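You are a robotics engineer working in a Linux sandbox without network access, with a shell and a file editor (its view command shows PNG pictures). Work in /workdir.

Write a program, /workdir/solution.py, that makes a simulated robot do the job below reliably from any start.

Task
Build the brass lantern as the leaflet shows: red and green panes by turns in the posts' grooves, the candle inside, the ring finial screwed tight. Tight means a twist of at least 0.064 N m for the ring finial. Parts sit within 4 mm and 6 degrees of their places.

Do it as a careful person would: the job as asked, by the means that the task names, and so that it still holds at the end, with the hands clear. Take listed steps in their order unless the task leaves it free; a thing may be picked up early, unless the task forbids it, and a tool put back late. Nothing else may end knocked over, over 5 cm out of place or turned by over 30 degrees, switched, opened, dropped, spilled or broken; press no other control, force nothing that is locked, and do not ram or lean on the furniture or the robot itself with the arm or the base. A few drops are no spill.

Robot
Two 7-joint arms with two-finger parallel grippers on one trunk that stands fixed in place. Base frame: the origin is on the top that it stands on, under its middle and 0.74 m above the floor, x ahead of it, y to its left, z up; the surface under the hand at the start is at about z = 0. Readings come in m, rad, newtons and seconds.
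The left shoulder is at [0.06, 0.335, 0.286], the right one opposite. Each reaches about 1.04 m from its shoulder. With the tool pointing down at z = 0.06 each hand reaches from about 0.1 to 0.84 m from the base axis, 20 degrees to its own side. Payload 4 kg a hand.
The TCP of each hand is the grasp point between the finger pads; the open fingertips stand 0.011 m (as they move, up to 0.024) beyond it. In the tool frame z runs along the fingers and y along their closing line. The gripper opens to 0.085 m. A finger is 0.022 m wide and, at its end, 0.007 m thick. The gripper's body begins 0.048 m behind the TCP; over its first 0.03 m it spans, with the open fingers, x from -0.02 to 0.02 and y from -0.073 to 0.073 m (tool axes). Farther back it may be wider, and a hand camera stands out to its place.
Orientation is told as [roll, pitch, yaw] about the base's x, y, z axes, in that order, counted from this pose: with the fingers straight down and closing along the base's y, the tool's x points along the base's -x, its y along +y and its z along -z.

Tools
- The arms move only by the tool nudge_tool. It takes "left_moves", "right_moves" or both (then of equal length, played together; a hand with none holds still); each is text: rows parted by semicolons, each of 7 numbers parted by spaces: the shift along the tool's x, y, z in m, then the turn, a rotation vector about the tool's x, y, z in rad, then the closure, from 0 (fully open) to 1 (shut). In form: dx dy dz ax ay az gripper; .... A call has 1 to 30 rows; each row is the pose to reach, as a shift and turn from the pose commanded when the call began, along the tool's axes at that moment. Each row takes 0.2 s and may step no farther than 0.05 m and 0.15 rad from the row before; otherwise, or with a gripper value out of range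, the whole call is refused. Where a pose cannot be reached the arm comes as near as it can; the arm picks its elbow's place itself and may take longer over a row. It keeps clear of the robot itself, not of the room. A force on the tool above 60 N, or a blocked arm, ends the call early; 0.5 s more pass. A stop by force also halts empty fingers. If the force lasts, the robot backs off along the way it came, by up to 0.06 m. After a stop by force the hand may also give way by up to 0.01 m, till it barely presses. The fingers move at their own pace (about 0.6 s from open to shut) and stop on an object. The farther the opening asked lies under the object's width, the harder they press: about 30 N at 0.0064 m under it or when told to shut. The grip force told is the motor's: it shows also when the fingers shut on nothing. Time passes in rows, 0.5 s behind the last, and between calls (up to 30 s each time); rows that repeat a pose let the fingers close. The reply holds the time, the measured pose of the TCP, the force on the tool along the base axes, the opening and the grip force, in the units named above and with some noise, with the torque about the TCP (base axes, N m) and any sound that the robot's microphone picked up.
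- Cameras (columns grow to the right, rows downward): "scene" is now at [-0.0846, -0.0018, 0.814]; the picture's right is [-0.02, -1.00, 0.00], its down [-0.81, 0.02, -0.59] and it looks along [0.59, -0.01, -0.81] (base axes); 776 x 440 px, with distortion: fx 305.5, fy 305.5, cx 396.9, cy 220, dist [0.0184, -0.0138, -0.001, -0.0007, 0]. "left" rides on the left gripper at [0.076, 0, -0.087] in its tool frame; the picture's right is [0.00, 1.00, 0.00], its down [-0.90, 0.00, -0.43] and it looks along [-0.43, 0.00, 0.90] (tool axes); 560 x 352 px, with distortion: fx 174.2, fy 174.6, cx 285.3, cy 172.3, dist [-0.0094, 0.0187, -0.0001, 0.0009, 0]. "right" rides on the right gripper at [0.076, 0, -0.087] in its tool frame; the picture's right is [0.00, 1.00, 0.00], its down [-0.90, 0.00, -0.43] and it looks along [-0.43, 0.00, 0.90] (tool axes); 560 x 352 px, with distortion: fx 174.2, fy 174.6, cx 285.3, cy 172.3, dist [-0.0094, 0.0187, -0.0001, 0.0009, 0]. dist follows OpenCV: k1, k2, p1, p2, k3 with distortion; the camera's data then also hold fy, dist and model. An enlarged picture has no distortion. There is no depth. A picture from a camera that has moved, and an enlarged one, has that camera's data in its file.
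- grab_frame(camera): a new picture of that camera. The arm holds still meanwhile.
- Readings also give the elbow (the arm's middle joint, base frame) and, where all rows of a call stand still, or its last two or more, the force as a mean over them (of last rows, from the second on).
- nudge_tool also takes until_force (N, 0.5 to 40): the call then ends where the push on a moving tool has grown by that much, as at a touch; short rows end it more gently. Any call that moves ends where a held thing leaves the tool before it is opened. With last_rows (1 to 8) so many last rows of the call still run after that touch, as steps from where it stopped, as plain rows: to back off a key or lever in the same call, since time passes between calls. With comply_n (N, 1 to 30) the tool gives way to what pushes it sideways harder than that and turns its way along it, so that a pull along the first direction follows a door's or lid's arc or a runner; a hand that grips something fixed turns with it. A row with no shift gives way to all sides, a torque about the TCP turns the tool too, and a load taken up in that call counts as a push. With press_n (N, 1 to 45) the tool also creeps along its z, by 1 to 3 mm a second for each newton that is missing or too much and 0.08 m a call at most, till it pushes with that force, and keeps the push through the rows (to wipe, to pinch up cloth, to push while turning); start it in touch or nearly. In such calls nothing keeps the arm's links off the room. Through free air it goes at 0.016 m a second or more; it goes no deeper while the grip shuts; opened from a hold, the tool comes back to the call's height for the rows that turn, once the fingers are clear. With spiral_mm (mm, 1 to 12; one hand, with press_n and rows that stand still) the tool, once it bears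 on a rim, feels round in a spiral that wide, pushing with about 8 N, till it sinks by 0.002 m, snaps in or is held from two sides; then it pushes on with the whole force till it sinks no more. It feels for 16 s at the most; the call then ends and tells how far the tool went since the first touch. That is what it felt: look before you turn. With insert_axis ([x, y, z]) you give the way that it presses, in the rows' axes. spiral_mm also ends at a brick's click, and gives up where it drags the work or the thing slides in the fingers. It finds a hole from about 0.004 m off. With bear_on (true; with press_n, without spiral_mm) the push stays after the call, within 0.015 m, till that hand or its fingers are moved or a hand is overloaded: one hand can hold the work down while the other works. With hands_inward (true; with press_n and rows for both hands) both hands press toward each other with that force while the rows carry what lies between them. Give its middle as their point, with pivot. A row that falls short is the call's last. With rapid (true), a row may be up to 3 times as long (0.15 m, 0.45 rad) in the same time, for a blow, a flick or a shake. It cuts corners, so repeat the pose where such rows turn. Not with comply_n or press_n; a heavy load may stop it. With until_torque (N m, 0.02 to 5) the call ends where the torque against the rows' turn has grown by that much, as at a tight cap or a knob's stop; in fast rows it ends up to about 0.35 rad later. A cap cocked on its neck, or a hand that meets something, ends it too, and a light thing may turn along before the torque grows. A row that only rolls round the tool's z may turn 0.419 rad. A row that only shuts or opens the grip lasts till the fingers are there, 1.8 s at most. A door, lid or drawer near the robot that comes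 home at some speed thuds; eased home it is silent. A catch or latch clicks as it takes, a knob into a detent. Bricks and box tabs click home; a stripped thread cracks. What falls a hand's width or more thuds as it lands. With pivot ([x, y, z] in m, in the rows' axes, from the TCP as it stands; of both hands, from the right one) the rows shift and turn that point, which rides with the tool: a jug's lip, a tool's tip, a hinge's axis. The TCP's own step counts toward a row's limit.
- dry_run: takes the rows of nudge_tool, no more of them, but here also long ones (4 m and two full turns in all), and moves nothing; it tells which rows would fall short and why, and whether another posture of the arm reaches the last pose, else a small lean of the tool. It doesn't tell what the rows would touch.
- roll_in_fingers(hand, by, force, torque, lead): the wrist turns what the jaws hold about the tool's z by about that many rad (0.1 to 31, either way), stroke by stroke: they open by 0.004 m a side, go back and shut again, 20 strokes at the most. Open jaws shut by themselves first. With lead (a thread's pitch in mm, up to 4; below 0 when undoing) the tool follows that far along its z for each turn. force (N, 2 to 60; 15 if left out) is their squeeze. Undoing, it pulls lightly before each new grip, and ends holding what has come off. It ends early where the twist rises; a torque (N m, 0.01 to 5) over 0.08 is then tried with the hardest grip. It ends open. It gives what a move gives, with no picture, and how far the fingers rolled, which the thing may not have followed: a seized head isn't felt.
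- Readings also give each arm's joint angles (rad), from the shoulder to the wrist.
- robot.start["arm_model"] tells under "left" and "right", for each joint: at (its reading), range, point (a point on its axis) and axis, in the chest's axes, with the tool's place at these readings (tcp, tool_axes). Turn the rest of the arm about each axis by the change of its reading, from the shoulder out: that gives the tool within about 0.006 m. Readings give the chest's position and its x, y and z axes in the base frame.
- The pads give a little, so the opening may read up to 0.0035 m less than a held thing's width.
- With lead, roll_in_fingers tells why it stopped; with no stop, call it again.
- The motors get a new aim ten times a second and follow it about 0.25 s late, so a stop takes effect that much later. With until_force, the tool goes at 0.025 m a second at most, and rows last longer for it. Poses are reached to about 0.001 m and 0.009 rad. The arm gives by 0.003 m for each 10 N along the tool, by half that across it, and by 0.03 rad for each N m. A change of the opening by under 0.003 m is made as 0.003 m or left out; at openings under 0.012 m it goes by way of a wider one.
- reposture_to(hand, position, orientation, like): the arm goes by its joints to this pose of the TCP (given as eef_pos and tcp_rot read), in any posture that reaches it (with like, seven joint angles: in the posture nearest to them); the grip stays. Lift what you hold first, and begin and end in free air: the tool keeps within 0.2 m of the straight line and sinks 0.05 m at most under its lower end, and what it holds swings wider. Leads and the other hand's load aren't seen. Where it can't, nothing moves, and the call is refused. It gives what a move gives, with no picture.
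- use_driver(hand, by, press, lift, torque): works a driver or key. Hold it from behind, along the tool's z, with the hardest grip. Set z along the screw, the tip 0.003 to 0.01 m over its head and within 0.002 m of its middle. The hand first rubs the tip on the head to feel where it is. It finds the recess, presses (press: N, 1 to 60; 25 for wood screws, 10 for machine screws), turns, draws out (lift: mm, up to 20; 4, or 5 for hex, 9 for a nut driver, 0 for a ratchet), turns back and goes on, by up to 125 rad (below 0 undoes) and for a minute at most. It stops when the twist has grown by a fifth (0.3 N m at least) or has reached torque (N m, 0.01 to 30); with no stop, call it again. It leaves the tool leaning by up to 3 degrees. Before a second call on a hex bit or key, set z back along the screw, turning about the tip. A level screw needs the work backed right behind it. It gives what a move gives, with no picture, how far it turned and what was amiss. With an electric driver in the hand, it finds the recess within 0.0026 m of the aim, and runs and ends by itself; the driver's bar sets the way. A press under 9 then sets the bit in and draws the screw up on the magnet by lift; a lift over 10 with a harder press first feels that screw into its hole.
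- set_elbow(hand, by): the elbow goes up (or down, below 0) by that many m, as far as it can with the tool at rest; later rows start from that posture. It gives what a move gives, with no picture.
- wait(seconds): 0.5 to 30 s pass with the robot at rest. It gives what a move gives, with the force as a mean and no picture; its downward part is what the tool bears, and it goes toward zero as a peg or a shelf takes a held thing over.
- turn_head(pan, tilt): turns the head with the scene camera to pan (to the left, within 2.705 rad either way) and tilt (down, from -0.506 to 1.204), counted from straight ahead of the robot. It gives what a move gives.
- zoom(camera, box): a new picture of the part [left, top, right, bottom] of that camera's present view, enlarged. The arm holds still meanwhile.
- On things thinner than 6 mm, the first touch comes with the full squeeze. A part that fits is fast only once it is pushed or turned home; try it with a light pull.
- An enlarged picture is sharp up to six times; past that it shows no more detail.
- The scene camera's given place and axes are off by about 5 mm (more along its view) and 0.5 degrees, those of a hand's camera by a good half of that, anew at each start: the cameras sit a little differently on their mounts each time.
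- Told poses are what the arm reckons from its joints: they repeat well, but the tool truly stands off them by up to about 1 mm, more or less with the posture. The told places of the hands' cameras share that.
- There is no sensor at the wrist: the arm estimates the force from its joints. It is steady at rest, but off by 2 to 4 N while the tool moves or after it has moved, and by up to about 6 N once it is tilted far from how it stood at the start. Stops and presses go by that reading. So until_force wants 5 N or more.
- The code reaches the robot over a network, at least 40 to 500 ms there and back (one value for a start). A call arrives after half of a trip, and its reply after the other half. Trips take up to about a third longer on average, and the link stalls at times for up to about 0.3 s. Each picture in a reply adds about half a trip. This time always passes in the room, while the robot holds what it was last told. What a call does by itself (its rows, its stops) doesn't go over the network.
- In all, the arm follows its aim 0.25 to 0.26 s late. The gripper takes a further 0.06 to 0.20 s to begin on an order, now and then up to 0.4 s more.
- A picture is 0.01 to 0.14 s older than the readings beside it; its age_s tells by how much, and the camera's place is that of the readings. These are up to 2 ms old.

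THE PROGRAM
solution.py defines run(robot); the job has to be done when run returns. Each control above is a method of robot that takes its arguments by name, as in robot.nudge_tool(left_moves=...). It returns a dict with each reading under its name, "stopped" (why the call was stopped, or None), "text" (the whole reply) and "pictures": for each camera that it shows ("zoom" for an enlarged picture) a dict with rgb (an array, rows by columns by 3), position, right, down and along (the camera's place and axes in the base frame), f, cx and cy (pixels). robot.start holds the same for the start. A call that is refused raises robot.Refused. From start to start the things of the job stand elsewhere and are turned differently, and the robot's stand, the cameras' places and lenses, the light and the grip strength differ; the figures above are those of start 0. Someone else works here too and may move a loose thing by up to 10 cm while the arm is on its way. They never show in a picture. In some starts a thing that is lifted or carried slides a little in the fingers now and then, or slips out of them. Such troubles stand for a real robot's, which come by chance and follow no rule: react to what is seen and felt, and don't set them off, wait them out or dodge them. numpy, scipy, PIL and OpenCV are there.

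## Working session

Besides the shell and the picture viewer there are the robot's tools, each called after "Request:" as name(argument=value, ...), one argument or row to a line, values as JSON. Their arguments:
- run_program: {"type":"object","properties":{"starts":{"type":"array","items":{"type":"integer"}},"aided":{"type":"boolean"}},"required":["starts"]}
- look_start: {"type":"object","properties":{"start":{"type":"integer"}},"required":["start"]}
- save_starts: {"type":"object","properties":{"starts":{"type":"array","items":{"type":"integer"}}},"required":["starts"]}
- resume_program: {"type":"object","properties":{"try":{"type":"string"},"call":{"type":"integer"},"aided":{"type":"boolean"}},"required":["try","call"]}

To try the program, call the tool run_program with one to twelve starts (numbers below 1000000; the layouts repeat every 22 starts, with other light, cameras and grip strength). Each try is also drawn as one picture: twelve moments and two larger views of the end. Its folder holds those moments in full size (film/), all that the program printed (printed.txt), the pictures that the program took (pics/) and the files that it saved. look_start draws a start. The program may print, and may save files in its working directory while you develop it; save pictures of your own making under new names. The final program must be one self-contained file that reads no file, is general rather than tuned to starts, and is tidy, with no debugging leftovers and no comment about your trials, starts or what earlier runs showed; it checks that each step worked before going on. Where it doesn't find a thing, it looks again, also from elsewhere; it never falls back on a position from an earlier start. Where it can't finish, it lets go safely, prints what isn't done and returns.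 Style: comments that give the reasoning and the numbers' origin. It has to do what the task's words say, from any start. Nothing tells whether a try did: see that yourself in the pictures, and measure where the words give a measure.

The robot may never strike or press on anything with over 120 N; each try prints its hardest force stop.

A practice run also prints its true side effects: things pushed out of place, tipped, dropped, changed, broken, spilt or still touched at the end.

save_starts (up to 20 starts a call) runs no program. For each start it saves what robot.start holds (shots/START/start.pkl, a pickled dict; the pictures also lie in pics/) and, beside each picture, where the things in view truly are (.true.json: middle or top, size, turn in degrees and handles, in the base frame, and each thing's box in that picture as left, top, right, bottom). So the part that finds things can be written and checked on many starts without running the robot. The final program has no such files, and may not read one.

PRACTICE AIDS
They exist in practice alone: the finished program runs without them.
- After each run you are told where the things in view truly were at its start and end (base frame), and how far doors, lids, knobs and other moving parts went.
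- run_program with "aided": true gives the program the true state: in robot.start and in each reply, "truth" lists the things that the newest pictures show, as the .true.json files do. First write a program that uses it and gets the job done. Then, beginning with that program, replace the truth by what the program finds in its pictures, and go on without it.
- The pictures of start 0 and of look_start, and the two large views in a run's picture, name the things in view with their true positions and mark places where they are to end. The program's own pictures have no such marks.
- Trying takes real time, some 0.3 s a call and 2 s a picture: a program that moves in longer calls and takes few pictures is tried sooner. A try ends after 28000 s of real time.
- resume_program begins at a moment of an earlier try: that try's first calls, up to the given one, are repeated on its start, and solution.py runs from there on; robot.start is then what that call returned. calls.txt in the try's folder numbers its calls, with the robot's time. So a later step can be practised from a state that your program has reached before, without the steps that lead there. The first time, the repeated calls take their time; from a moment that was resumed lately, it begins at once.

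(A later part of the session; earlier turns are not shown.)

```bash
cd /workdir/dev/src; cat a_head.py b_shapes.py
```

```text
"""Builds the brass lantern: cup, candle, six posts, six panes, crown, roof, ring finial.

Every part is found by matching an edge model of it in the hand cameras' pictures. The right
hand takes what lies on the right (cup, candle, posts, roof, finial), the left hand the panes and
the crown. Before a part goes in, one picture shows both the part in the fingers and its seat,
so that slips in the grip and the arm's own errors drop out.

Lengths are in m, except in the parts' drawings, which are in mm. A pose is a 4 x 4 matrix.
"""
from functools import cache
from itertools import product

import cv2
import numpy as np
from numpy.linalg import inv, norm
from scipy.optimize import least_squares
from scipy.spatial import ConvexHull
from scipy.spatial.transform import Rotation

MM = 1e-3
PI = np.pi
SIXTH = PI / 3
UP = np.array([0.0, 0.0, 1.0])


class Trouble(Exception):
    """A step did not work; the message says how."""


# ---------------------------------------------------------------------------------- geometry

def pose(place=(0, 0, 0), rotation=(0, 0, 0)):
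    T = np.eye(4)
    T[:3, :3] = cv2.Rodrigues(np.array(rotation, float))[0]
    T[:3, 3] = place
    return T


def turn(angle):
    return pose(rotation=(0, 0, angle))


def lift(height):
    return pose((0, 0, height))


def apply(T, points):
    return np.asarray(points, float) @ T[:3, :3].T + T[:3, 3]


def unit(v):
    return v / np.maximum(norm(v, axis=-1, keepdims=True), 1e-12)


def wrap(angle, period=2 * PI):
    return (angle + period / 2) % period - period / 2


def rotation_of(T):
    return Rotation.from_matrix(T[:3, :3]).as_rotvec()


def yaw_of(T):
    return np.arctan2(T[1, 0], T[0, 0])


def tilt_of(T):
    return np.arccos(np.clip(T[2, 2], -1, 1))


def swing(a, b):
    """The shortest rotation vector that takes direction a to direction b."""
    axis = np.cross(a, b)
    return unit(axis) * np.arctan2(norm(axis), np.dot(a, b))


def grid(reach, step, axes=((1, 0, 0), (0, 1, 0))):
    """Shifts on a grid along two axes, up to `reach` (one figure or one for each) either way."""
    a, b = (np.arange(-int(r / step), int(r / step) + 1) * step for r in np.broadcast_to(reach, 2))
    return np.array(list(product(a, b))) @ np.array(axes, float)


# ------------------------------------------------------------------------------------ shapes

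def ring(radius, z, corners=16):
    a = np.arange(corners) * 2 * PI / corners
    return np.column_stack([radius * np.cos(a), radius * np.sin(a), np.full(corners, z)])


def hexagon(apothem, z):
    return ring(apothem / np.cos(PI / 6), z, 6)


def rectangle(half_x, half_y, z, x=0.0):
    return np.array([[x + half_x, half_y, z], [x - half_x, half_y, z],
                     [x - half_x, -half_y, z], [x + half_x, -half_y, z]], float)


def level(outline, z):
    return np.column_stack([outline, np.full(len(outline), z)])


class Shape:
    """Points along a thing's edges, and convex solids that tell which of them are hidden.

    It is drawn in mm. An edge point with a bulge lies on the axis of a round surface of that
    radius and stands for the surface's outline, wherever that is seen from.
    """

    def __init__(self, name="", colour="brass", step=2.0, period=2 * PI):
        self.name, self.colour, self.step = name, colour, step
        self.period = period  # the least turn about z that leaves it alike; 0 for round things
        self.points, self.tangents = np.zeros((0, 3)), np.zeros((0, 3))
        self.bulges, self.solids, self.corners = np.zeros(0), [], np.zeros((0, 3))

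    def add(self, points, tangents, bulge=0.0):
        self.points = np.vstack([self.points, points * MM])
        self.tangents = np.vstack([self.tangents, unit(np.broadcast_to(tangents, points.shape))])
        self.bulges = np.r_[self.bulges, np.full(len(points), bulge * MM)]

    def lines(self, starts, ends, bulge=0.0, step=None):
        for a, b in zip(np.array(starts, float), np.array(ends, float)):
            n = max(1, round(norm(b - a) / (step or self.step)))
            self.add(a + np.outer(np.arange(n) + 0.5, b - a) / n, b - a, bulge)

    def loops(self, *outlines, step=None):
        for outline in outlines:
            self.lines(outline, np.roll(outline, -1, 0), step=step)

    def circle(self, radius, z):
        points = ring(radius, z, round(2 * PI * radius / self.step))
        self.add(points, np.cross(UP, points))

    def barrel(self, radius, bottom, top):
        for side in (-radius, radius):
            self.lines([(0, 0, bottom)], [(0, 0, top)], side)

    def solid(self, outlines, hole=None):
        def faces(rings):
            return np.unique(ConvexHull(np.vstack(rings) * MM).equations.round(7), axis=0)
        self.solids.append((faces(outlines), faces(hole) if hole else None))
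        self.corners = np.vstack([self.corners, np.vstack(outlines) * MM])

    @property
    def middle(self):
        return (self.corners.min(0) + self.corners.max(0)) / 2

    @property
    def top(self):
        return UP * self.corners[:, 2].max()

    def outline(self, eye):
        """The edge points as they lie for an eye at that place."""
        if not self.bulges.any():
            return self.points
        side = np.cross(self.tangents, eye - self.points)
        distance = norm(side, axis=1, keepdims=True) + 1e-9
        side, bulges = side / distance, self.bulges[:, None]
        k = np.clip(bulges / distance, -0.99, 0.99)
        return self.points + bulges * (side * np.sqrt(1 - k * k) + np.cross(side, self.tangents) * k)

    def hides(self, points, eye):
        """Which of the points have one of the solids between them and the eye."""
        length = norm(eye - points, axis=1)
        rays = (eye - points) / length[:, None]

        def span(faces, grow):
            slope = rays @ faces[:, :3].T
            slope[np.abs(slope) < 1e-9] = 1e-9
            t = (grow - points @ faces[:, :3].T - faces[:, 3]) / slope
            return (np.where(slope < 0, t, 0).max(1, initial=0),
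                    np.minimum(np.where(slope > 0, t, np.inf).min(1), length))

        hidden = np.zeros(len(points), bool)
        for faces, hole in self.solids:
            # Solids shrink by 0.1 mm so as not to hide their own edges.
            enter, leave = span(faces, -1e-4)
            hit = leave > enter
            if hole is not None and hit.any():
                hole_enter, hole_leave = span(hole, 1e-4)
                hit &= (hole_enter > enter) | (hole_leave < leave)
            hidden |= hit
        return hidden

    def clearance(self, points):
        """About how near the nearest of the points comes to the solids; below 0 inside one."""
        return min((points @ faces[:, :3].T + faces[:, 3]).max(1).min() for faces, _ in self.solids)


# The parts' sizes were measured in close pictures, to about 0.3 mm. Each stands on its origin.

def draw_base():
    s = Shape("base", period=SIXTH)
    s.loops(hexagon(71.15, 7.6), hexagon(67.05, 12))
    s.solid([hexagon(71.15, 2), hexagon(71.15, 7.6), hexagon(67.05, 12)])
    s.solid([hexagon(57.95, 12), hexagon(57.95, 25.8)], [hexagon(49.45, 0), hexagon(49.45, 40)])
    for k in range(6):
        corner, side = turn(k * SIXTH), turn((k + 0.5) * SIXTH)
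        mouth, outside = ([apply(corner, rectangle(half, half, z, 62)) for z in heights]
                          for half, heights in ((5.6, (0, 26, 40)), (8.17, (12, 26))))
        s.loops(mouth[1])
        s.lines(outside[1][[1, 3, 3]], outside[1][[0, 2, 0]])
        s.solid(outside, mouth)
        for apothem in (57.95, 49.45):
            s.lines(apply(side, [(apothem, -20, 26)]), apply(side, [(apothem, 20, 26)]))
    s.circle(18.95, 20)
    s.circle(16.6, 20)
    s.solid([ring(18.95, 12), ring(18.95, 20)], [ring(16.9, 0), ring(16.9, 40)])
    return s


def draw_cup():
    s = Shape("cup", step=1.5, period=0)
    s.circle(15, 28.3)
    s.circle(12.1, 28.3)
    s.circle(15, 0.5)
    s.barrel(15, 1, 28)
    s.solid([ring(15, 0), ring(15, 28.3)])
    return s


def draw_candle():
    s = Shape("candle", "wax", step=1.5, period=0)
    s.circle(10.5, 61.5)
    s.circle(10.5, 0)
    s.barrel(10.5, 0, 61.5)
    s.solid([ring(10.5, 0), ring(10.5, 61.5)])
    for side in (-0.8, 0.8):  # the wick has many points, as it alone tells the top from the foot
        s.lines([(0, 0, 62.5)], [(0, 0, 67)], side, step=0.25)
    return s


def draw_post():
    """The flat back faces +x, the two grooves lie 60 degrees to either side of -x."""
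    s = Shape("post")
    half = np.array([(6.45, 2.05), (1.5, 6.8), (-1.65, 12.2), (-2.55, 11.5), (0.55, 6.25),
                     (-5.75, 2.75), (-8.7, 8.0), (-9.6, 7.4), (-6.75, 2.2)])
    section = np.vstack([half, half[::-1] * (1, -1)])
    s.loops(level(section, 117), step=0.8)
    s.loops(level(section, 13), rectangle(4.5, 4.5, 1), step=1.5)
    s.lines(rectangle(4.5, 4.5, 1), rectangle(4.5, 4.5, 13))
    upright = section[[0, 2, 7, 10, 15, 17]]
    s.lines(level(upright, 13), level(upright, 117), step=5)
    for piece in ([0, 1, 4, 5, 8, 9, 12, 13, 16, 17], [1, 2, 3, 4], [5, 6, 7, 8],
                  [9, 10, 11, 12], [13, 14, 15, 16]):
        s.solid([level(section[piece], 13), level(section[piece], 117)])
    s.solid([rectangle(4.5, 4.5, 0), rectangle(4.5, 4.5, 13)])
    return s


def draw_pane(colour):
    """It is 50 wide along x, 3 thick and 100 tall, with its corners cut by 2.5."""
    s = Shape(colour + " pane", colour, period=PI)
    plates = [rectangle(half, 1.5, z) for half, z in ((22.5, 0), (25, 2.5), (25, 97.5), (22.5, 100))]
    s.loops(plates[0], plates[3], step=1)
    for below, above in zip(plates, plates[1:]):
        s.lines(below, above, step=3)
    s.solid(plates)
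    return s


def draw_crown():
    s = Shape("crown", step=3, period=SIXTH)
    s.loops(hexagon(65.5, 0), hexagon(64.7, 14), hexagon(40, 14), hexagon(40, 27.3),
            hexagon(38, 27.3), hexagon(30, 14))
    s.solid([hexagon(65.5, 0), hexagon(64.7, 14)], [hexagon(30, -5), hexagon(30, 40)])
    s.solid([hexagon(40, 14), hexagon(40, 27.3)], [hexagon(38, -5), hexagon(38, 40)])
    return s


def draw_roof():
    s = Shape("roof", period=SIXTH)
    slopes = [hexagon(41, 26), hexagon(38, 36), hexagon(12, 57.5)]
    knob = [hexagon(11.1, 57.5), hexagon(11.1, 74)]
    s.loops(*slopes, knob[1])
    s.lines(slopes[1], slopes[2])
    s.lines(*knob)
    s.solid([hexagon(41, 14)] + slopes)
    s.solid(knob)
    s.solid([hexagon(36, 0), hexagon(36, 14)])
    s.solid([ring(3, 74), ring(3, 86)])
    return s


def draw_finial(with_ring):
    """The ring helps to spot it; the body alone is round and simpler to measure."""
    s = Shape("finial", step=1, period=PI * with_ring)
    s.circle(8.9, 0)
    s.barrel(8.9, 0, 11)
    s.circle(13.9, 14)
    s.circle(13.9, 26)
    s.barrel(13.9, 14, 26)
    s.solid([ring(8.9, 0), ring(8.9, 11)])
    s.solid([ring(8.9, 11), ring(13.9, 14), ring(13.9, 26), ring(6, 32)])
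    if with_ring:
        hoop = ring(1, 0, 48)[:, [2, 0, 1]]
        for side in (-1.85, 1.85):
            s.add(10.8 * hoop + (0, 0, 41), np.cross((1, 0, 0), hoop), side)
        s.solid([ring(12.6, x)[:, [2, 0, 1]] + (0, 0, 41) for x in (-0.1, 0.1)],
                [ring(9, x)[:, [2, 0, 1]] + (0, 0, 41) for x in (-1, 1)])
    return s


def draw_holder():
    """What a post leaves behind on the tray, from the post's origin."""
    s = Shape("holder")
    s.solid([rectangle(8.5, 8.5, z) for z in (0, 13)])
    return s


def draw_top(name, colour, outline, period):
    """Only the top of a thing, for things whose sides are too faint to find them by."""
    s = Shape(name, colour, period=period)
    s.loops(outline)
    s.solid([outline, outline - UP])
    return s


def finger_reach(opening):
    """How far the fingertips stand beyond the TCP: 11 mm when open, 24 mm when shut."""
    return 0.024 - 0.013 * (opening / 0.085) ** 2


@cache
def draw_fingers(opening_mm):
    """In the tool's frame: the pads and the links behind them."""
    s = Shape()
    tip, inner = finger_reach(opening_mm * MM) / MM, opening_mm / 2
    for side in (-1, 1):
        s.solid([rectangle(11, 3.5, z) + (0, side * (inner + 3.5), 0) for z in (tip - 38, tip)])
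        s.solid([rectangle(14, half, z) + (0, side * (inner + 4 + half), 0)
                 for half, z in ((4, tip - 30), (14, -48))])
    return s


def draw_wrist():
    """In the tool's frame: the gripper's body, the camera and the arm up to the wrist joint."""
    s = Shape()
    s.solid([rectangle(20, 73, z) for z in (-78, -48)])
    s.solid([ring(48, z) for z in (-350, -78)])
    s.solid([rectangle(33, 28, z, 73) for z in (-125, -70)])
    return s


BASE, CUP, CANDLE, POST = draw_base(), draw_cup(), draw_candle(), draw_post()
CROWN, ROOF, FINIAL = draw_crown(), draw_roof(), draw_finial(False)
HOLDER, WRIST = draw_holder(), draw_wrist()
PANES = {colour: draw_pane(colour) for colour in ("red", "green")}
```

```bash
cd /workdir/dev/src; cat c_vision.py
```

```text
# ------------------------------------------------------------------------------------ seeing

class View:
    """An enlarged picture (these have no distortion) with its camera's pose."""

    BINS = 8  # directions of edges that the search tells apart

    def __init__(self, picture, fix=np.eye(4)):
        self.rgb, self.f = picture["rgb"], picture["f"]
        self.centre = np.array([picture["cx"], picture["cy"]])
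        self.size = np.array(self.rgb.shape[1::-1])
        axes = np.array([picture["right"], picture["down"], picture["along"]]).T
        self.told = pose(picture["position"], Rotation.from_matrix(axes).as_rotvec())
        self.T = self.told @ fix
        self.blockers = []  # (shape, pose) of what may stand before the thing looked for
        self.cache = {}

    def pixels(self, points):
        """Where points in the camera's frame show."""
        return self.centre + self.f * points[..., :2] / np.maximum(points[..., 2:], 1e-3)

    def project(self, points):
        return self.pixels(apply(inv(self.T), points))

    def shows(self, pixels):
        return ((pixels > 3) & (pixels < self.size - 4)).all(-1)

    def sample(self, image, pixels):
        u, v = np.moveaxis(np.clip(pixels + 0.5, 0, self.size - 1).astype(int), -1, 0)
        return image[v, u]

    def gradients(self, blur):
        """Of each colour, relative to the brightness there, so that shade does not matter.

        Differences of hue count double: they part brass from wood, and shadows have none.
        """
        if blur not in self.cache:
            image = self.rgb.astype(np.float32)
            light = cv2.GaussianBlur(image.mean(2), (0, 0), 3 * blur)[..., None] + 40
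            image = cv2.GaussianBlur(image, (0, 0), blur)
            image = 2 * image - image.mean(2, keepdims=True)
            self.cache[blur] = [cv2.Sobel(image, -1, k, 1 - k, scale=blur / 8) / light for k in (1, 0)]
        return self.cache[blur]

    @staticmethod
    def contrast(gx, gy, normals):
        """The square of the gradient across an edge, less what runs along it."""
        nx, ny = normals[..., :1], normals[..., 1:]
        across, along = ((gx * nx + gy * ny) ** 2).sum(-1), ((gy * nx - gx * ny) ** 2).sum(-1)
        return np.maximum(across - 2 * along, 0)

    @staticmethod
    def belief(contrast):
        """0 to 1; wood grain stays well under a gradient of 0.08, true edges lie over it."""
        return contrast / (contrast + 0.08 ** 2)

    def edge_maps(self, spread):
        """For each direction, how well an edge shows within `spread` pixels."""
        if ("edges", spread) not in self.cache:
            gx, gy = self.gradients(1 if spread < 5 else 2)
            disc = cv2.getStructuringElement(cv2.MORPH_ELLIPSE, (spread | 1, spread | 1))
            maps = []
            for angle in np.arange(self.BINS) * PI / self.BINS:
                normal = np.array([np.cos(angle), np.sin(angle)], np.float32)
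                edges = cv2.dilate(self.belief(self.contrast(gx, gy, normal)), disc)
                maps.append(cv2.GaussianBlur(edges, (0, 0), 0.3 * spread))
            self.cache["edges", spread] = np.array(maps)
        return self.cache["edges", spread]

    def paint(self, colour):
        """0 to 1 for each pixel: has it that colour? The picture's median, wood, sets the balance."""
        if colour not in self.cache:
            r, g, b = np.log(cv2.GaussianBlur(self.rgb.astype(np.float32), (0, 0), 0.8) + 6).transpose(2, 0, 1)
            wood = max(np.median((r + g) / 2 - b), 0.2)
            yellow, red, light = (r + g) / 2 - b - wood, r - g - np.median(r - g), g - np.median(g)
            shade = {"brass": yellow / 0.4 - 0.5, "red": red / 0.3 - 0.5, "green": -red / 0.25 - 0.6,
                     "wax": np.minimum(-yellow / wood / 0.3 - 1.3, light / 0.3 + 1)}[colour]
            self.cache[colour] = np.clip(shade, 0, 1)
        return self.cache[colour]

    def edges(self, shape, T):
        """The edge points in sight of a shape posed at T in the camera's frame.

        Gives their numbers, their places in that frame and their normals in the picture.
        """
        eye = inv(T)[:3, 3]
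        own = shape.outline(eye)
        points = apply(T, own)
        pixels = self.pixels(points)
        run = self.pixels(points + 1e-4 * shape.tangents @ T[:3, :3].T) - pixels
        # An edge seen nearly end on (under a quarter of its length) has no direction to speak of.
        seen = (points[:, 2] > 0.02) & self.shows(pixels) & (norm(run, axis=1) * points[:, 2] > 0.25e-4 * self.f)
        seen[seen] = ~shape.hides(own[seen], eye)
        for other, place in self.blockers:
            to_other = inv(place) @ self.T
            seen[seen] = ~other.hides(apply(to_other, points[seen]), to_other[:3, 3])
        return np.flatnonzero(seen), points[seen], unit(run[seen])[:, ::-1] * (-1, 1)


def match(view, shape, T, shifts, grain, coloured):
    """How well the shape fits the picture at T moved by each of the shifts, to within `grain`."""
    to_camera = inv(view.T)
    middle = shifts.mean(0)
    seen_at = to_camera @ pose(middle) @ T
    _, points, normals = view.edges(shape, seen_at)
    if len(points) < 12:
        return np.full(len(shifts), np.nan)
    every = len(points) // 150 + 1
    points, normals = points[::every], normals[::every]
    scale = view.f / np.median(points[:, 2])
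    pixels = view.pixels(points + ((shifts - middle) @ to_camera[:3, :3].T)[:, None])
    u, v = np.moveaxis(np.clip(pixels + 0.5, 0, view.size - 1).astype(int), -1, 0)
    bins = np.round(np.arctan2(normals[:, 1], normals[:, 0]) / PI * view.BINS).astype(int) % view.BINS
    score = view.edge_maps(max(2, round(grain * scale)))[bins, v, u].mean(1)
    if coloured:
        # The colour should lie just inside the outline and not just outside it.
        beside = np.vstack([normals, -normals]) * 1.2 * grain * scale
        far = 2 * np.vstack([points, points])
        far[:, :2] += beside * far[:, 2:] / view.f
        inside = shape.hides(apply(inv(seen_at), far), inv(seen_at)[:3, 3])
        paint = view.sample(view.paint(shape.colour), np.hstack([pixels, pixels]) + beside)
        inside[:2] = True, False
        score = (score + paint[:, inside].mean(1) - paint[:, ~inside].mean(1)) / 2
    return score


def search(views, shape, poses, shifts, grain, count=4, coloured=False):
    """The best few distinct poses, as (score, pose), among all the poses with all the shifts."""
    found = []
    for T in poses:
        live = shifts
        if coloured:
            for view in views:
                paint = cv2.dilate(view.paint(shape.colour), np.ones((7, 7)))
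                for count_of_marks, least in ((3, 0.2), (15, 0.5)):
                    marks = apply(T, shape.points[::len(shape.points) // count_of_marks])
                    live = live[view.sample(paint, view.project(marks + live[:, None])).mean(1) > least]
        # Which edges are in sight is worked out anew for each square of 6 cm.
        squares = np.round(live / 0.06) @ (1, 100, 10000)
        for square in np.unique(squares):
            near = live[squares == square]
            scores = np.nan_to_num([match(view, shape, T, near, grain, coloured) for view in views]).mean(0)
            found += [(scores[k], pose(near[k]) @ T) for k in np.argsort(-scores)[:6]]
    best = []
    for score, T in sorted(found, key=lambda f: -f[0]):
        if all(mismatch(shape, T, other) > 2 * grain for _, other in best):
            best.append((score, T))
            if len(best) == count:
                break
    return best


def alike(shape, T, like):
    """Of the poses that leave the shape where T has it, the one turned most like `like`."""
    between = inv(T) @ like
    angle = np.arctan2(between[1, 0] - between[0, 1], between[0, 0] + between[1, 1])
    return T @ turn(angle - wrap(angle, shape.period) if shape.period else angle)


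def mismatch(shape, A, B):
    """How far the farthest corner of the shape moves between two poses."""
    return norm(apply(alike(shape, A, B), shape.corners) - apply(B, shape.corners), axis=1).max()


def fit(views, shape, model, sigma, widths, x=None):
    """Draws the shape's edges onto the pictures' edges; gives the unknowns and a score of 0 to 1.

    model(x, view) is the shape's pose in that camera's frame, sigma how far each unknown may be
    from 0. Each edge point is pulled by all edges across it, weighted by a bell whose width (mm)
    shrinks step by step, so that no single wrong edge decides.
    """
    sigma = np.array(sigma, float)
    x = np.zeros(len(sigma)) if x is None else x
    score = 0.0
    for width in widths:
        slopes, offsets, beliefs = [], [], []
        for view in views:
            numbers, points, normals = view.edges(shape, model(x, view))
            if len(numbers) < 6:
                continue
            pixels = view.pixels(points)
            bell = max(width * MM * view.f / np.median(points[:, 2]), 0.9)
            moved = [model(x + 1e-3 * step, view) for step in np.diag(sigma)]
            slopes.append(np.column_stack([
                ((view.pixels(apply(T, shape.outline(inv(T)[:3, 3])[numbers])) - pixels) * normals).sum(1)
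                for T in moved]) * 1e3 / bell)
            across = np.linspace(-3, 3, 25)
            u, v = np.moveaxis(pixels[:, None] + bell * across[:, None] * normals[:, None], -1, 0).astype("f")
            gx, gy = (cv2.remap(g, u, v, cv2.INTER_LINEAR)
                      for g in view.gradients(max(1, 2 ** round(np.log2(bell / 4)))))
            g = np.sqrt(view.contrast(gx, gy, normals[:, None]))
            before, here, after = g[:, :-2], g[:, 1:-1], g[:, 2:]
            apex = 0.5 * (before - after) / np.minimum(before - 2 * here + after, -1e-9)
            offsets.append(across[1:-1] + np.clip(apex, -0.5, 0.5) * (across[1] - across[0]))
            beliefs.append(((here > before) & (here >= after)) * view.belief(here ** 2))
        if not slopes:
            return x, 0.0
        slopes, offsets, beliefs = np.vstack(slopes), np.vstack(offsets), np.vstack(beliefs)
        step = np.zeros(len(x))
        for _ in range(8):
            pull = beliefs * np.exp(-0.5 * (offsets - (slopes @ step)[:, None]) ** 2)
            support = pull.sum(1)
            pull /= (support + 0.15)[:, None]  # 0.15 stands for "this edge does not show"
            pull *= min(1, 40 / len(pull))  # neighbours err alike, so all count as 40 at most
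            step = np.linalg.solve(slopes.T @ (slopes * pull.sum(1)[:, None]) + np.eye(len(x)),
                                   slopes.T @ (pull * offsets).sum(1) - x / sigma)
        x = x + step * sigma
        score = np.minimum(support, 1).mean()
    return x, score


def refine(views, shape, T, sigma, widths=(1, 0.7, 0.5, 0.4, 0.3), axes=np.eye(4), start=None):
    """Fits a pose near T; sigma holds three shifts and three turns, along and about `axes`."""
    frame = pose(T[:3, 3], rotation_of(axes))
    inner = inv(frame) @ T
    cameras = {view: inv(view.T) @ frame for view in views}
    x = None
    if start is not None:
        moved = inv(frame) @ start @ inv(inner)
        x = np.r_[moved[:3, 3], rotation_of(moved)]
    x, score = fit(views, shape, lambda x, view: cameras[view] @ pose(x[:3], x[3:]) @ inner, sigma, widths, x)
    return score, frame @ pose(x[:3], x[3:]) @ inner


def locate(views, shape, T, poses, shifts, sigma, axes=np.eye(4)):
    """Searches close pictures round T to 1.5 mm, fits the best few finds and gives the best one."""
    fits = [refine(views, shape, T, sigma, axes=axes, start=alike(shape, find, T))
            for _, find in search(views, shape, poses, shifts, 0.0015)]
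    return max(fits, key=lambda f: f[0])
```

```bash
cd /workdir/dev/src; cat d_hand.py z_dev.py t_fin.py
```

```text
# ------------------------------------------------------------------------------------- hands

DOWN = np.diag([-1.0, 1.0, -1.0, 1.0])  # the tool's axes at roll, pitch and yaw 0
OPEN = 0.085
CRUISE = 0.29  # a post hanging from the TCP at this height passes 4 cm over the other posts


def tool(place, yaw, lean=(0, 0, 0)):
    """The tool pointing down, turned by `yaw`, then leant over by a level rotation vector."""
    return pose(place, lean) @ turn(yaw) @ DOWN


def split(T):
    lean = swing(UP, -T[:3, 2])
    return T[:3, 3], yaw_of(pose(rotation=-lean) @ T @ DOWN), lean


class Hand:
    """One arm with its gripper and its camera."""

    def __init__(self, robot, name):
        self.robot, self.name = robot, name
        self.side = 1 if name == "left" else -1
        self.shoulder = np.array([0.06, 0.335 * self.side, 0.286])
        self.fix = np.eye(4)  # from the camera's told pose to its true one
        self.opening = OPEN
        self.load = 0  # the width of what it holds
        self.read(robot.start)
        self.lens = robot.grab_frame(camera=name)["pictures"][name]
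        self.mounts = [inv(self.T) @ View(self.lens).told]

    def read(self, reply):
        rotation = Rotation.from_euler("xyz", reply[self.name + "_tcp_rot"]).as_rotvec()
        self.T = pose(reply[self.name + "_eef_pos"], rotation) @ DOWN
        self.width = reply[self.name + "_grip_width"]
        self.joints = reply[self.name + "_joint angles"]
        return reply

    @property
    def mount(self):
        """The camera's told pose on the tool, averaged because each reading of the tool is noisy."""
        mean = np.mean(self.mounts, 0)
        return pose(mean[:3, 3], rotation_of(mean))

    def winding(self, T):
        """How far the last joint is from the middle of its range at that pose, and the yaw unwrapped.

        The middle is where the camera faces nearly away from the shoulder; the joint turns
        3.05 rad either way.
        """
        place, yaw, _ = split(T)
        middle = np.arctan2(*(place - self.shoulder)[1::-1]) + 2.87 * self.side
        return wrap(yaw - middle), middle + wrap(yaw - middle)

    def rows(self, steps):
        rows = [(*D[:3, 3], *rotation_of(D), 1 - self.opening / OPEN) for D in steps]
        return {self.name + "_moves": ";".join(" ".join(f"{value:.5f}" for value in row) for row in rows)}

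    def send(self, steps, **options):
        reply = self.read(self.robot.nudge_tool(**self.rows(steps), **options))
        if self.width < self.load / 2:
            self.load = 0
            raise Trouble(f"what the {self.name} hand held slipped out of it")
        if any("out of reach" in key for key in reply):
            raise Trouble(f"the {self.name} hand cannot reach its aim")
        return reply

    def path(self, poses, pace):
        """Rows along straight lines through the poses, turning the way that the wrist can go."""
        rows, last = [], self.T
        for T in poses:
            a, b = (np.r_[split(P)[0], self.winding(P)[1], split(P)[2]] for P in (last, T))
            d = b - a
            n = int(max(norm(d[:3]) / pace, (abs(d[3]) + norm(d[4:])) / 0.14) + 0.999)
            rows += [tool(x[:3], x[3], x[4:]) for x in np.linspace(a, b, n + 1)[1:]]
            last = T
        return rows

    def go(self, *poses, pace=0.045):
        rows, start = self.path(poses, pace) or [self.T], self.T
        for k in range(0, len(rows), 30):
            stopped = self.send([inv(start) @ T for T in rows[k:k + 30]])["stopped"]
            if stopped:
                raise Trouble(f"the {self.name} hand was stopped: {stopped}")
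            start = rows[k:k + 30][-1]

    def stretch(self, T):
        """From the shoulder to the wrist, which lies 0.31 m behind the TCP; the arm spans 0.735 m."""
        return apply(T, (0, 0, -0.31)) - self.shoulder

    def climb(self, T, height):
        """The way up from a pose: clear of its place, then upright, then inward if the arm is too short."""
        place, yaw, lean = split(T)
        way = []
        if norm(lean) > 0.15:
            way = [lift(0.04) @ T]
            T = tool(place + 0.1 * UP, yaw)
            way.append(T)
        top = lift(max(height - T[2, 3], 0)) @ T
        arm = self.stretch(top)
        excess = norm(arm[:2]) - np.sqrt(0.71 ** 2 - arm[2] ** 2)
        if excess > 0:
            way.append(lift(max(0.15 - T[2, 3], 0)) @ T)
            top = pose(-excess * unit(arm * (1, 1, 0))) @ top
        return way + [top]

    def arch(self, start, end):
        """Up, across above everything, and down."""
        height = max(CRUISE, end[2, 3])
        return self.climb(start, height) + self.climb(end, height)[::-1] + [end]

    def travel(self, T, opening=None):
        self.opening = self.opening if opening is None else opening
        self.go(*self.arch(self.T, T))

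    def reaches(self, *poses):
        """Whether the arm could travel to the poses one after the other."""
        way = [T for a, b in zip((self.T,) + poses, poses) for T in self.arch(a, b)]
        rows = self.path(way, 0.045)
        keep = set(np.linspace(0, len(rows) - 1, 30 - len(poses)).astype(int))
        keep |= {int(np.argmin([norm(row - T) for row in rows])) for T in poses}
        reply = self.robot.dry_run(**self.rows([inv(self.T) @ rows[k] for k in sorted(keep)]))
        return "every row is in reach" in reply["text"]

    def feel(self, shift, force=6, pace=0.003):
        """Moves slowly by a shift in the base's axes; tells whether it touched something on the way."""
        n = min(int(norm(shift) / pace) + 1, 30)
        own = self.T[:3, :3].T @ shift
        return bool(self.send([pose(own * k / n) for k in range(1, n + 1)], until_force=force)["stopped"])

    def grip(self, opening):
        self.opening, self.load = opening, 0
        self.send([np.eye(4)])

    def look(self, points, margin=0.01):
        """An enlarged picture that takes in the points; its .tool is where the tool then stands."""
        lens = View(self.lens)
        seen = apply(inv(self.T @ self.mount @ self.fix), np.atleast_2d(points))
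        pixels, border = lens.pixels(seen), lens.f * margin / max(seen[:, 2].min(), 0.05)
        low, high = pixels.min(0) - border, pixels.max(0) + border
        half = lens.size * np.clip(((high - low) / lens.size).max(), 1 / 6, 0.98) / 2
        middle = np.clip((low + high) / 2, half, lens.size - half)
        box = [round(value) for value in (*(middle - half), *(middle + half))]
        view = View(self.robot.zoom(camera=self.name, box=box)["pictures"]["zoom"], self.fix)
        self.mounts.append(inv(self.T) @ view.told)
        view.tool = self.T = view.told @ inv(self.mount)
        view.blockers = [(draw_fingers(round(self.width / MM)), view.tool)]
        return view



# ---- dev hooks
import pickle, time, traceback
np.set_printoptions(precision=4, suppress=True, linewidth=200)
LOG = open("log.txt", "w"); SHOTS = []; CALLS = [0, 0.0]; JOB = []
def note(*a): print("[%d %.0f]" % tuple(CALLS), *a, file=LOG, flush=True)
def show(T): return "%s y%.1f t%.1f" % ((T[:3, 3] * 1000).round(1), np.degrees(yaw_of(T)), np.degrees(tilt_of(T)))
def mark(views, shape, T):
    for v in views: v.marks.append((shape.name, T, v.pixels(v.edges(shape, inv(v.T) @ T)[1])))
_look = Hand.look
def look(self, *a, **k):
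    v = _look(self, *a, **k); v.marks = []
    SHOTS.append(dict(rgb=v.rgb, f=v.f, cx=v.centre[0], cy=v.centre[1], position=v.told[:3, 3], right=v.told[:3, 0], down=v.told[:3, 1],
                      along=v.told[:3, 2], fix=self.fix, tool=v.tool, width=self.width, hand=self.name, marks=v.marks, call=CALLS[0]))
    return v
Hand.look = look
class Spy:
    def __init__(s, robot): s.robot = robot; s.start = robot.start; s.Refused = robot.Refused
    def __getattr__(s, name):
        def call(**k):
            r = getattr(s.robot, name)(**k); CALLS[0] += 1; CALLS[1] = r.get("clock", CALLS[1])
            h = "left" if "left_moves" in k or k.get("hand") == "left" else "right"
            odd = [x for x in r if x.split("_")[0] not in ("left", "right") and "joints allow" not in x and "stopped" not in x and x not in ("stopped", "text", "clock", "pictures", "truth", "chest position", "chest axes", "head pan, tilt")]
            if name not in ("zoom", "grab_frame", "dry_run"):
                note("   .", name[:5], h[0], np.array(r[h + "_eef_pos"]), "F", r[h + "_ft_force"], "w", r[h + "_grip_width"], "q7", r[h + "_joint angles"][6],
                     (r["stopped"] or "")[:90], {x: r[x] for x in odd} or "")
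            if name in ("roll_in_fingers", "dry_run") or "spiral_mm" in k or "press_n" in k: note("   T", [l for l in r["text"].split("\n") if l.split("_")[0] not in ("left", "right") and not l.startswith(("chest", "head", "clock"))])
            return r
        return call
_run = run
def run(robot):
    t = time.time()
    try: _run(Spy(robot))
    except Exception: note(traceback.format_exc()); print(traceback.format_exc()[-90:])
    pickle.dump(SHOTS, open("shots.pkl", "wb")); note("end real", round(time.time() - t), "cpu", round(time.process_time()))

def run(robot):
    j = Job(robot); j.begin(); h = j.right
    if tilt_of(j.loose[CANDLE_PART][0]) > 1:
        cup = j.place(h, CUP_PART, lift(0.012)); j.place(h, CANDLE_PART, lift(0.018), [cup]); return
    T, v = j.recognise(h, ROOF_PART, j.loose.pop(ROOF_PART)[0], PI); T = j.measure(h, ROOF_PART, T, PI, [v])
    roof = Piece(ROOF, inv(j.base[h]) @ T); j.built.append(roof)
    j.place(h, FINIAL_PART, roof.T @ lift(0.074), [roof])
```

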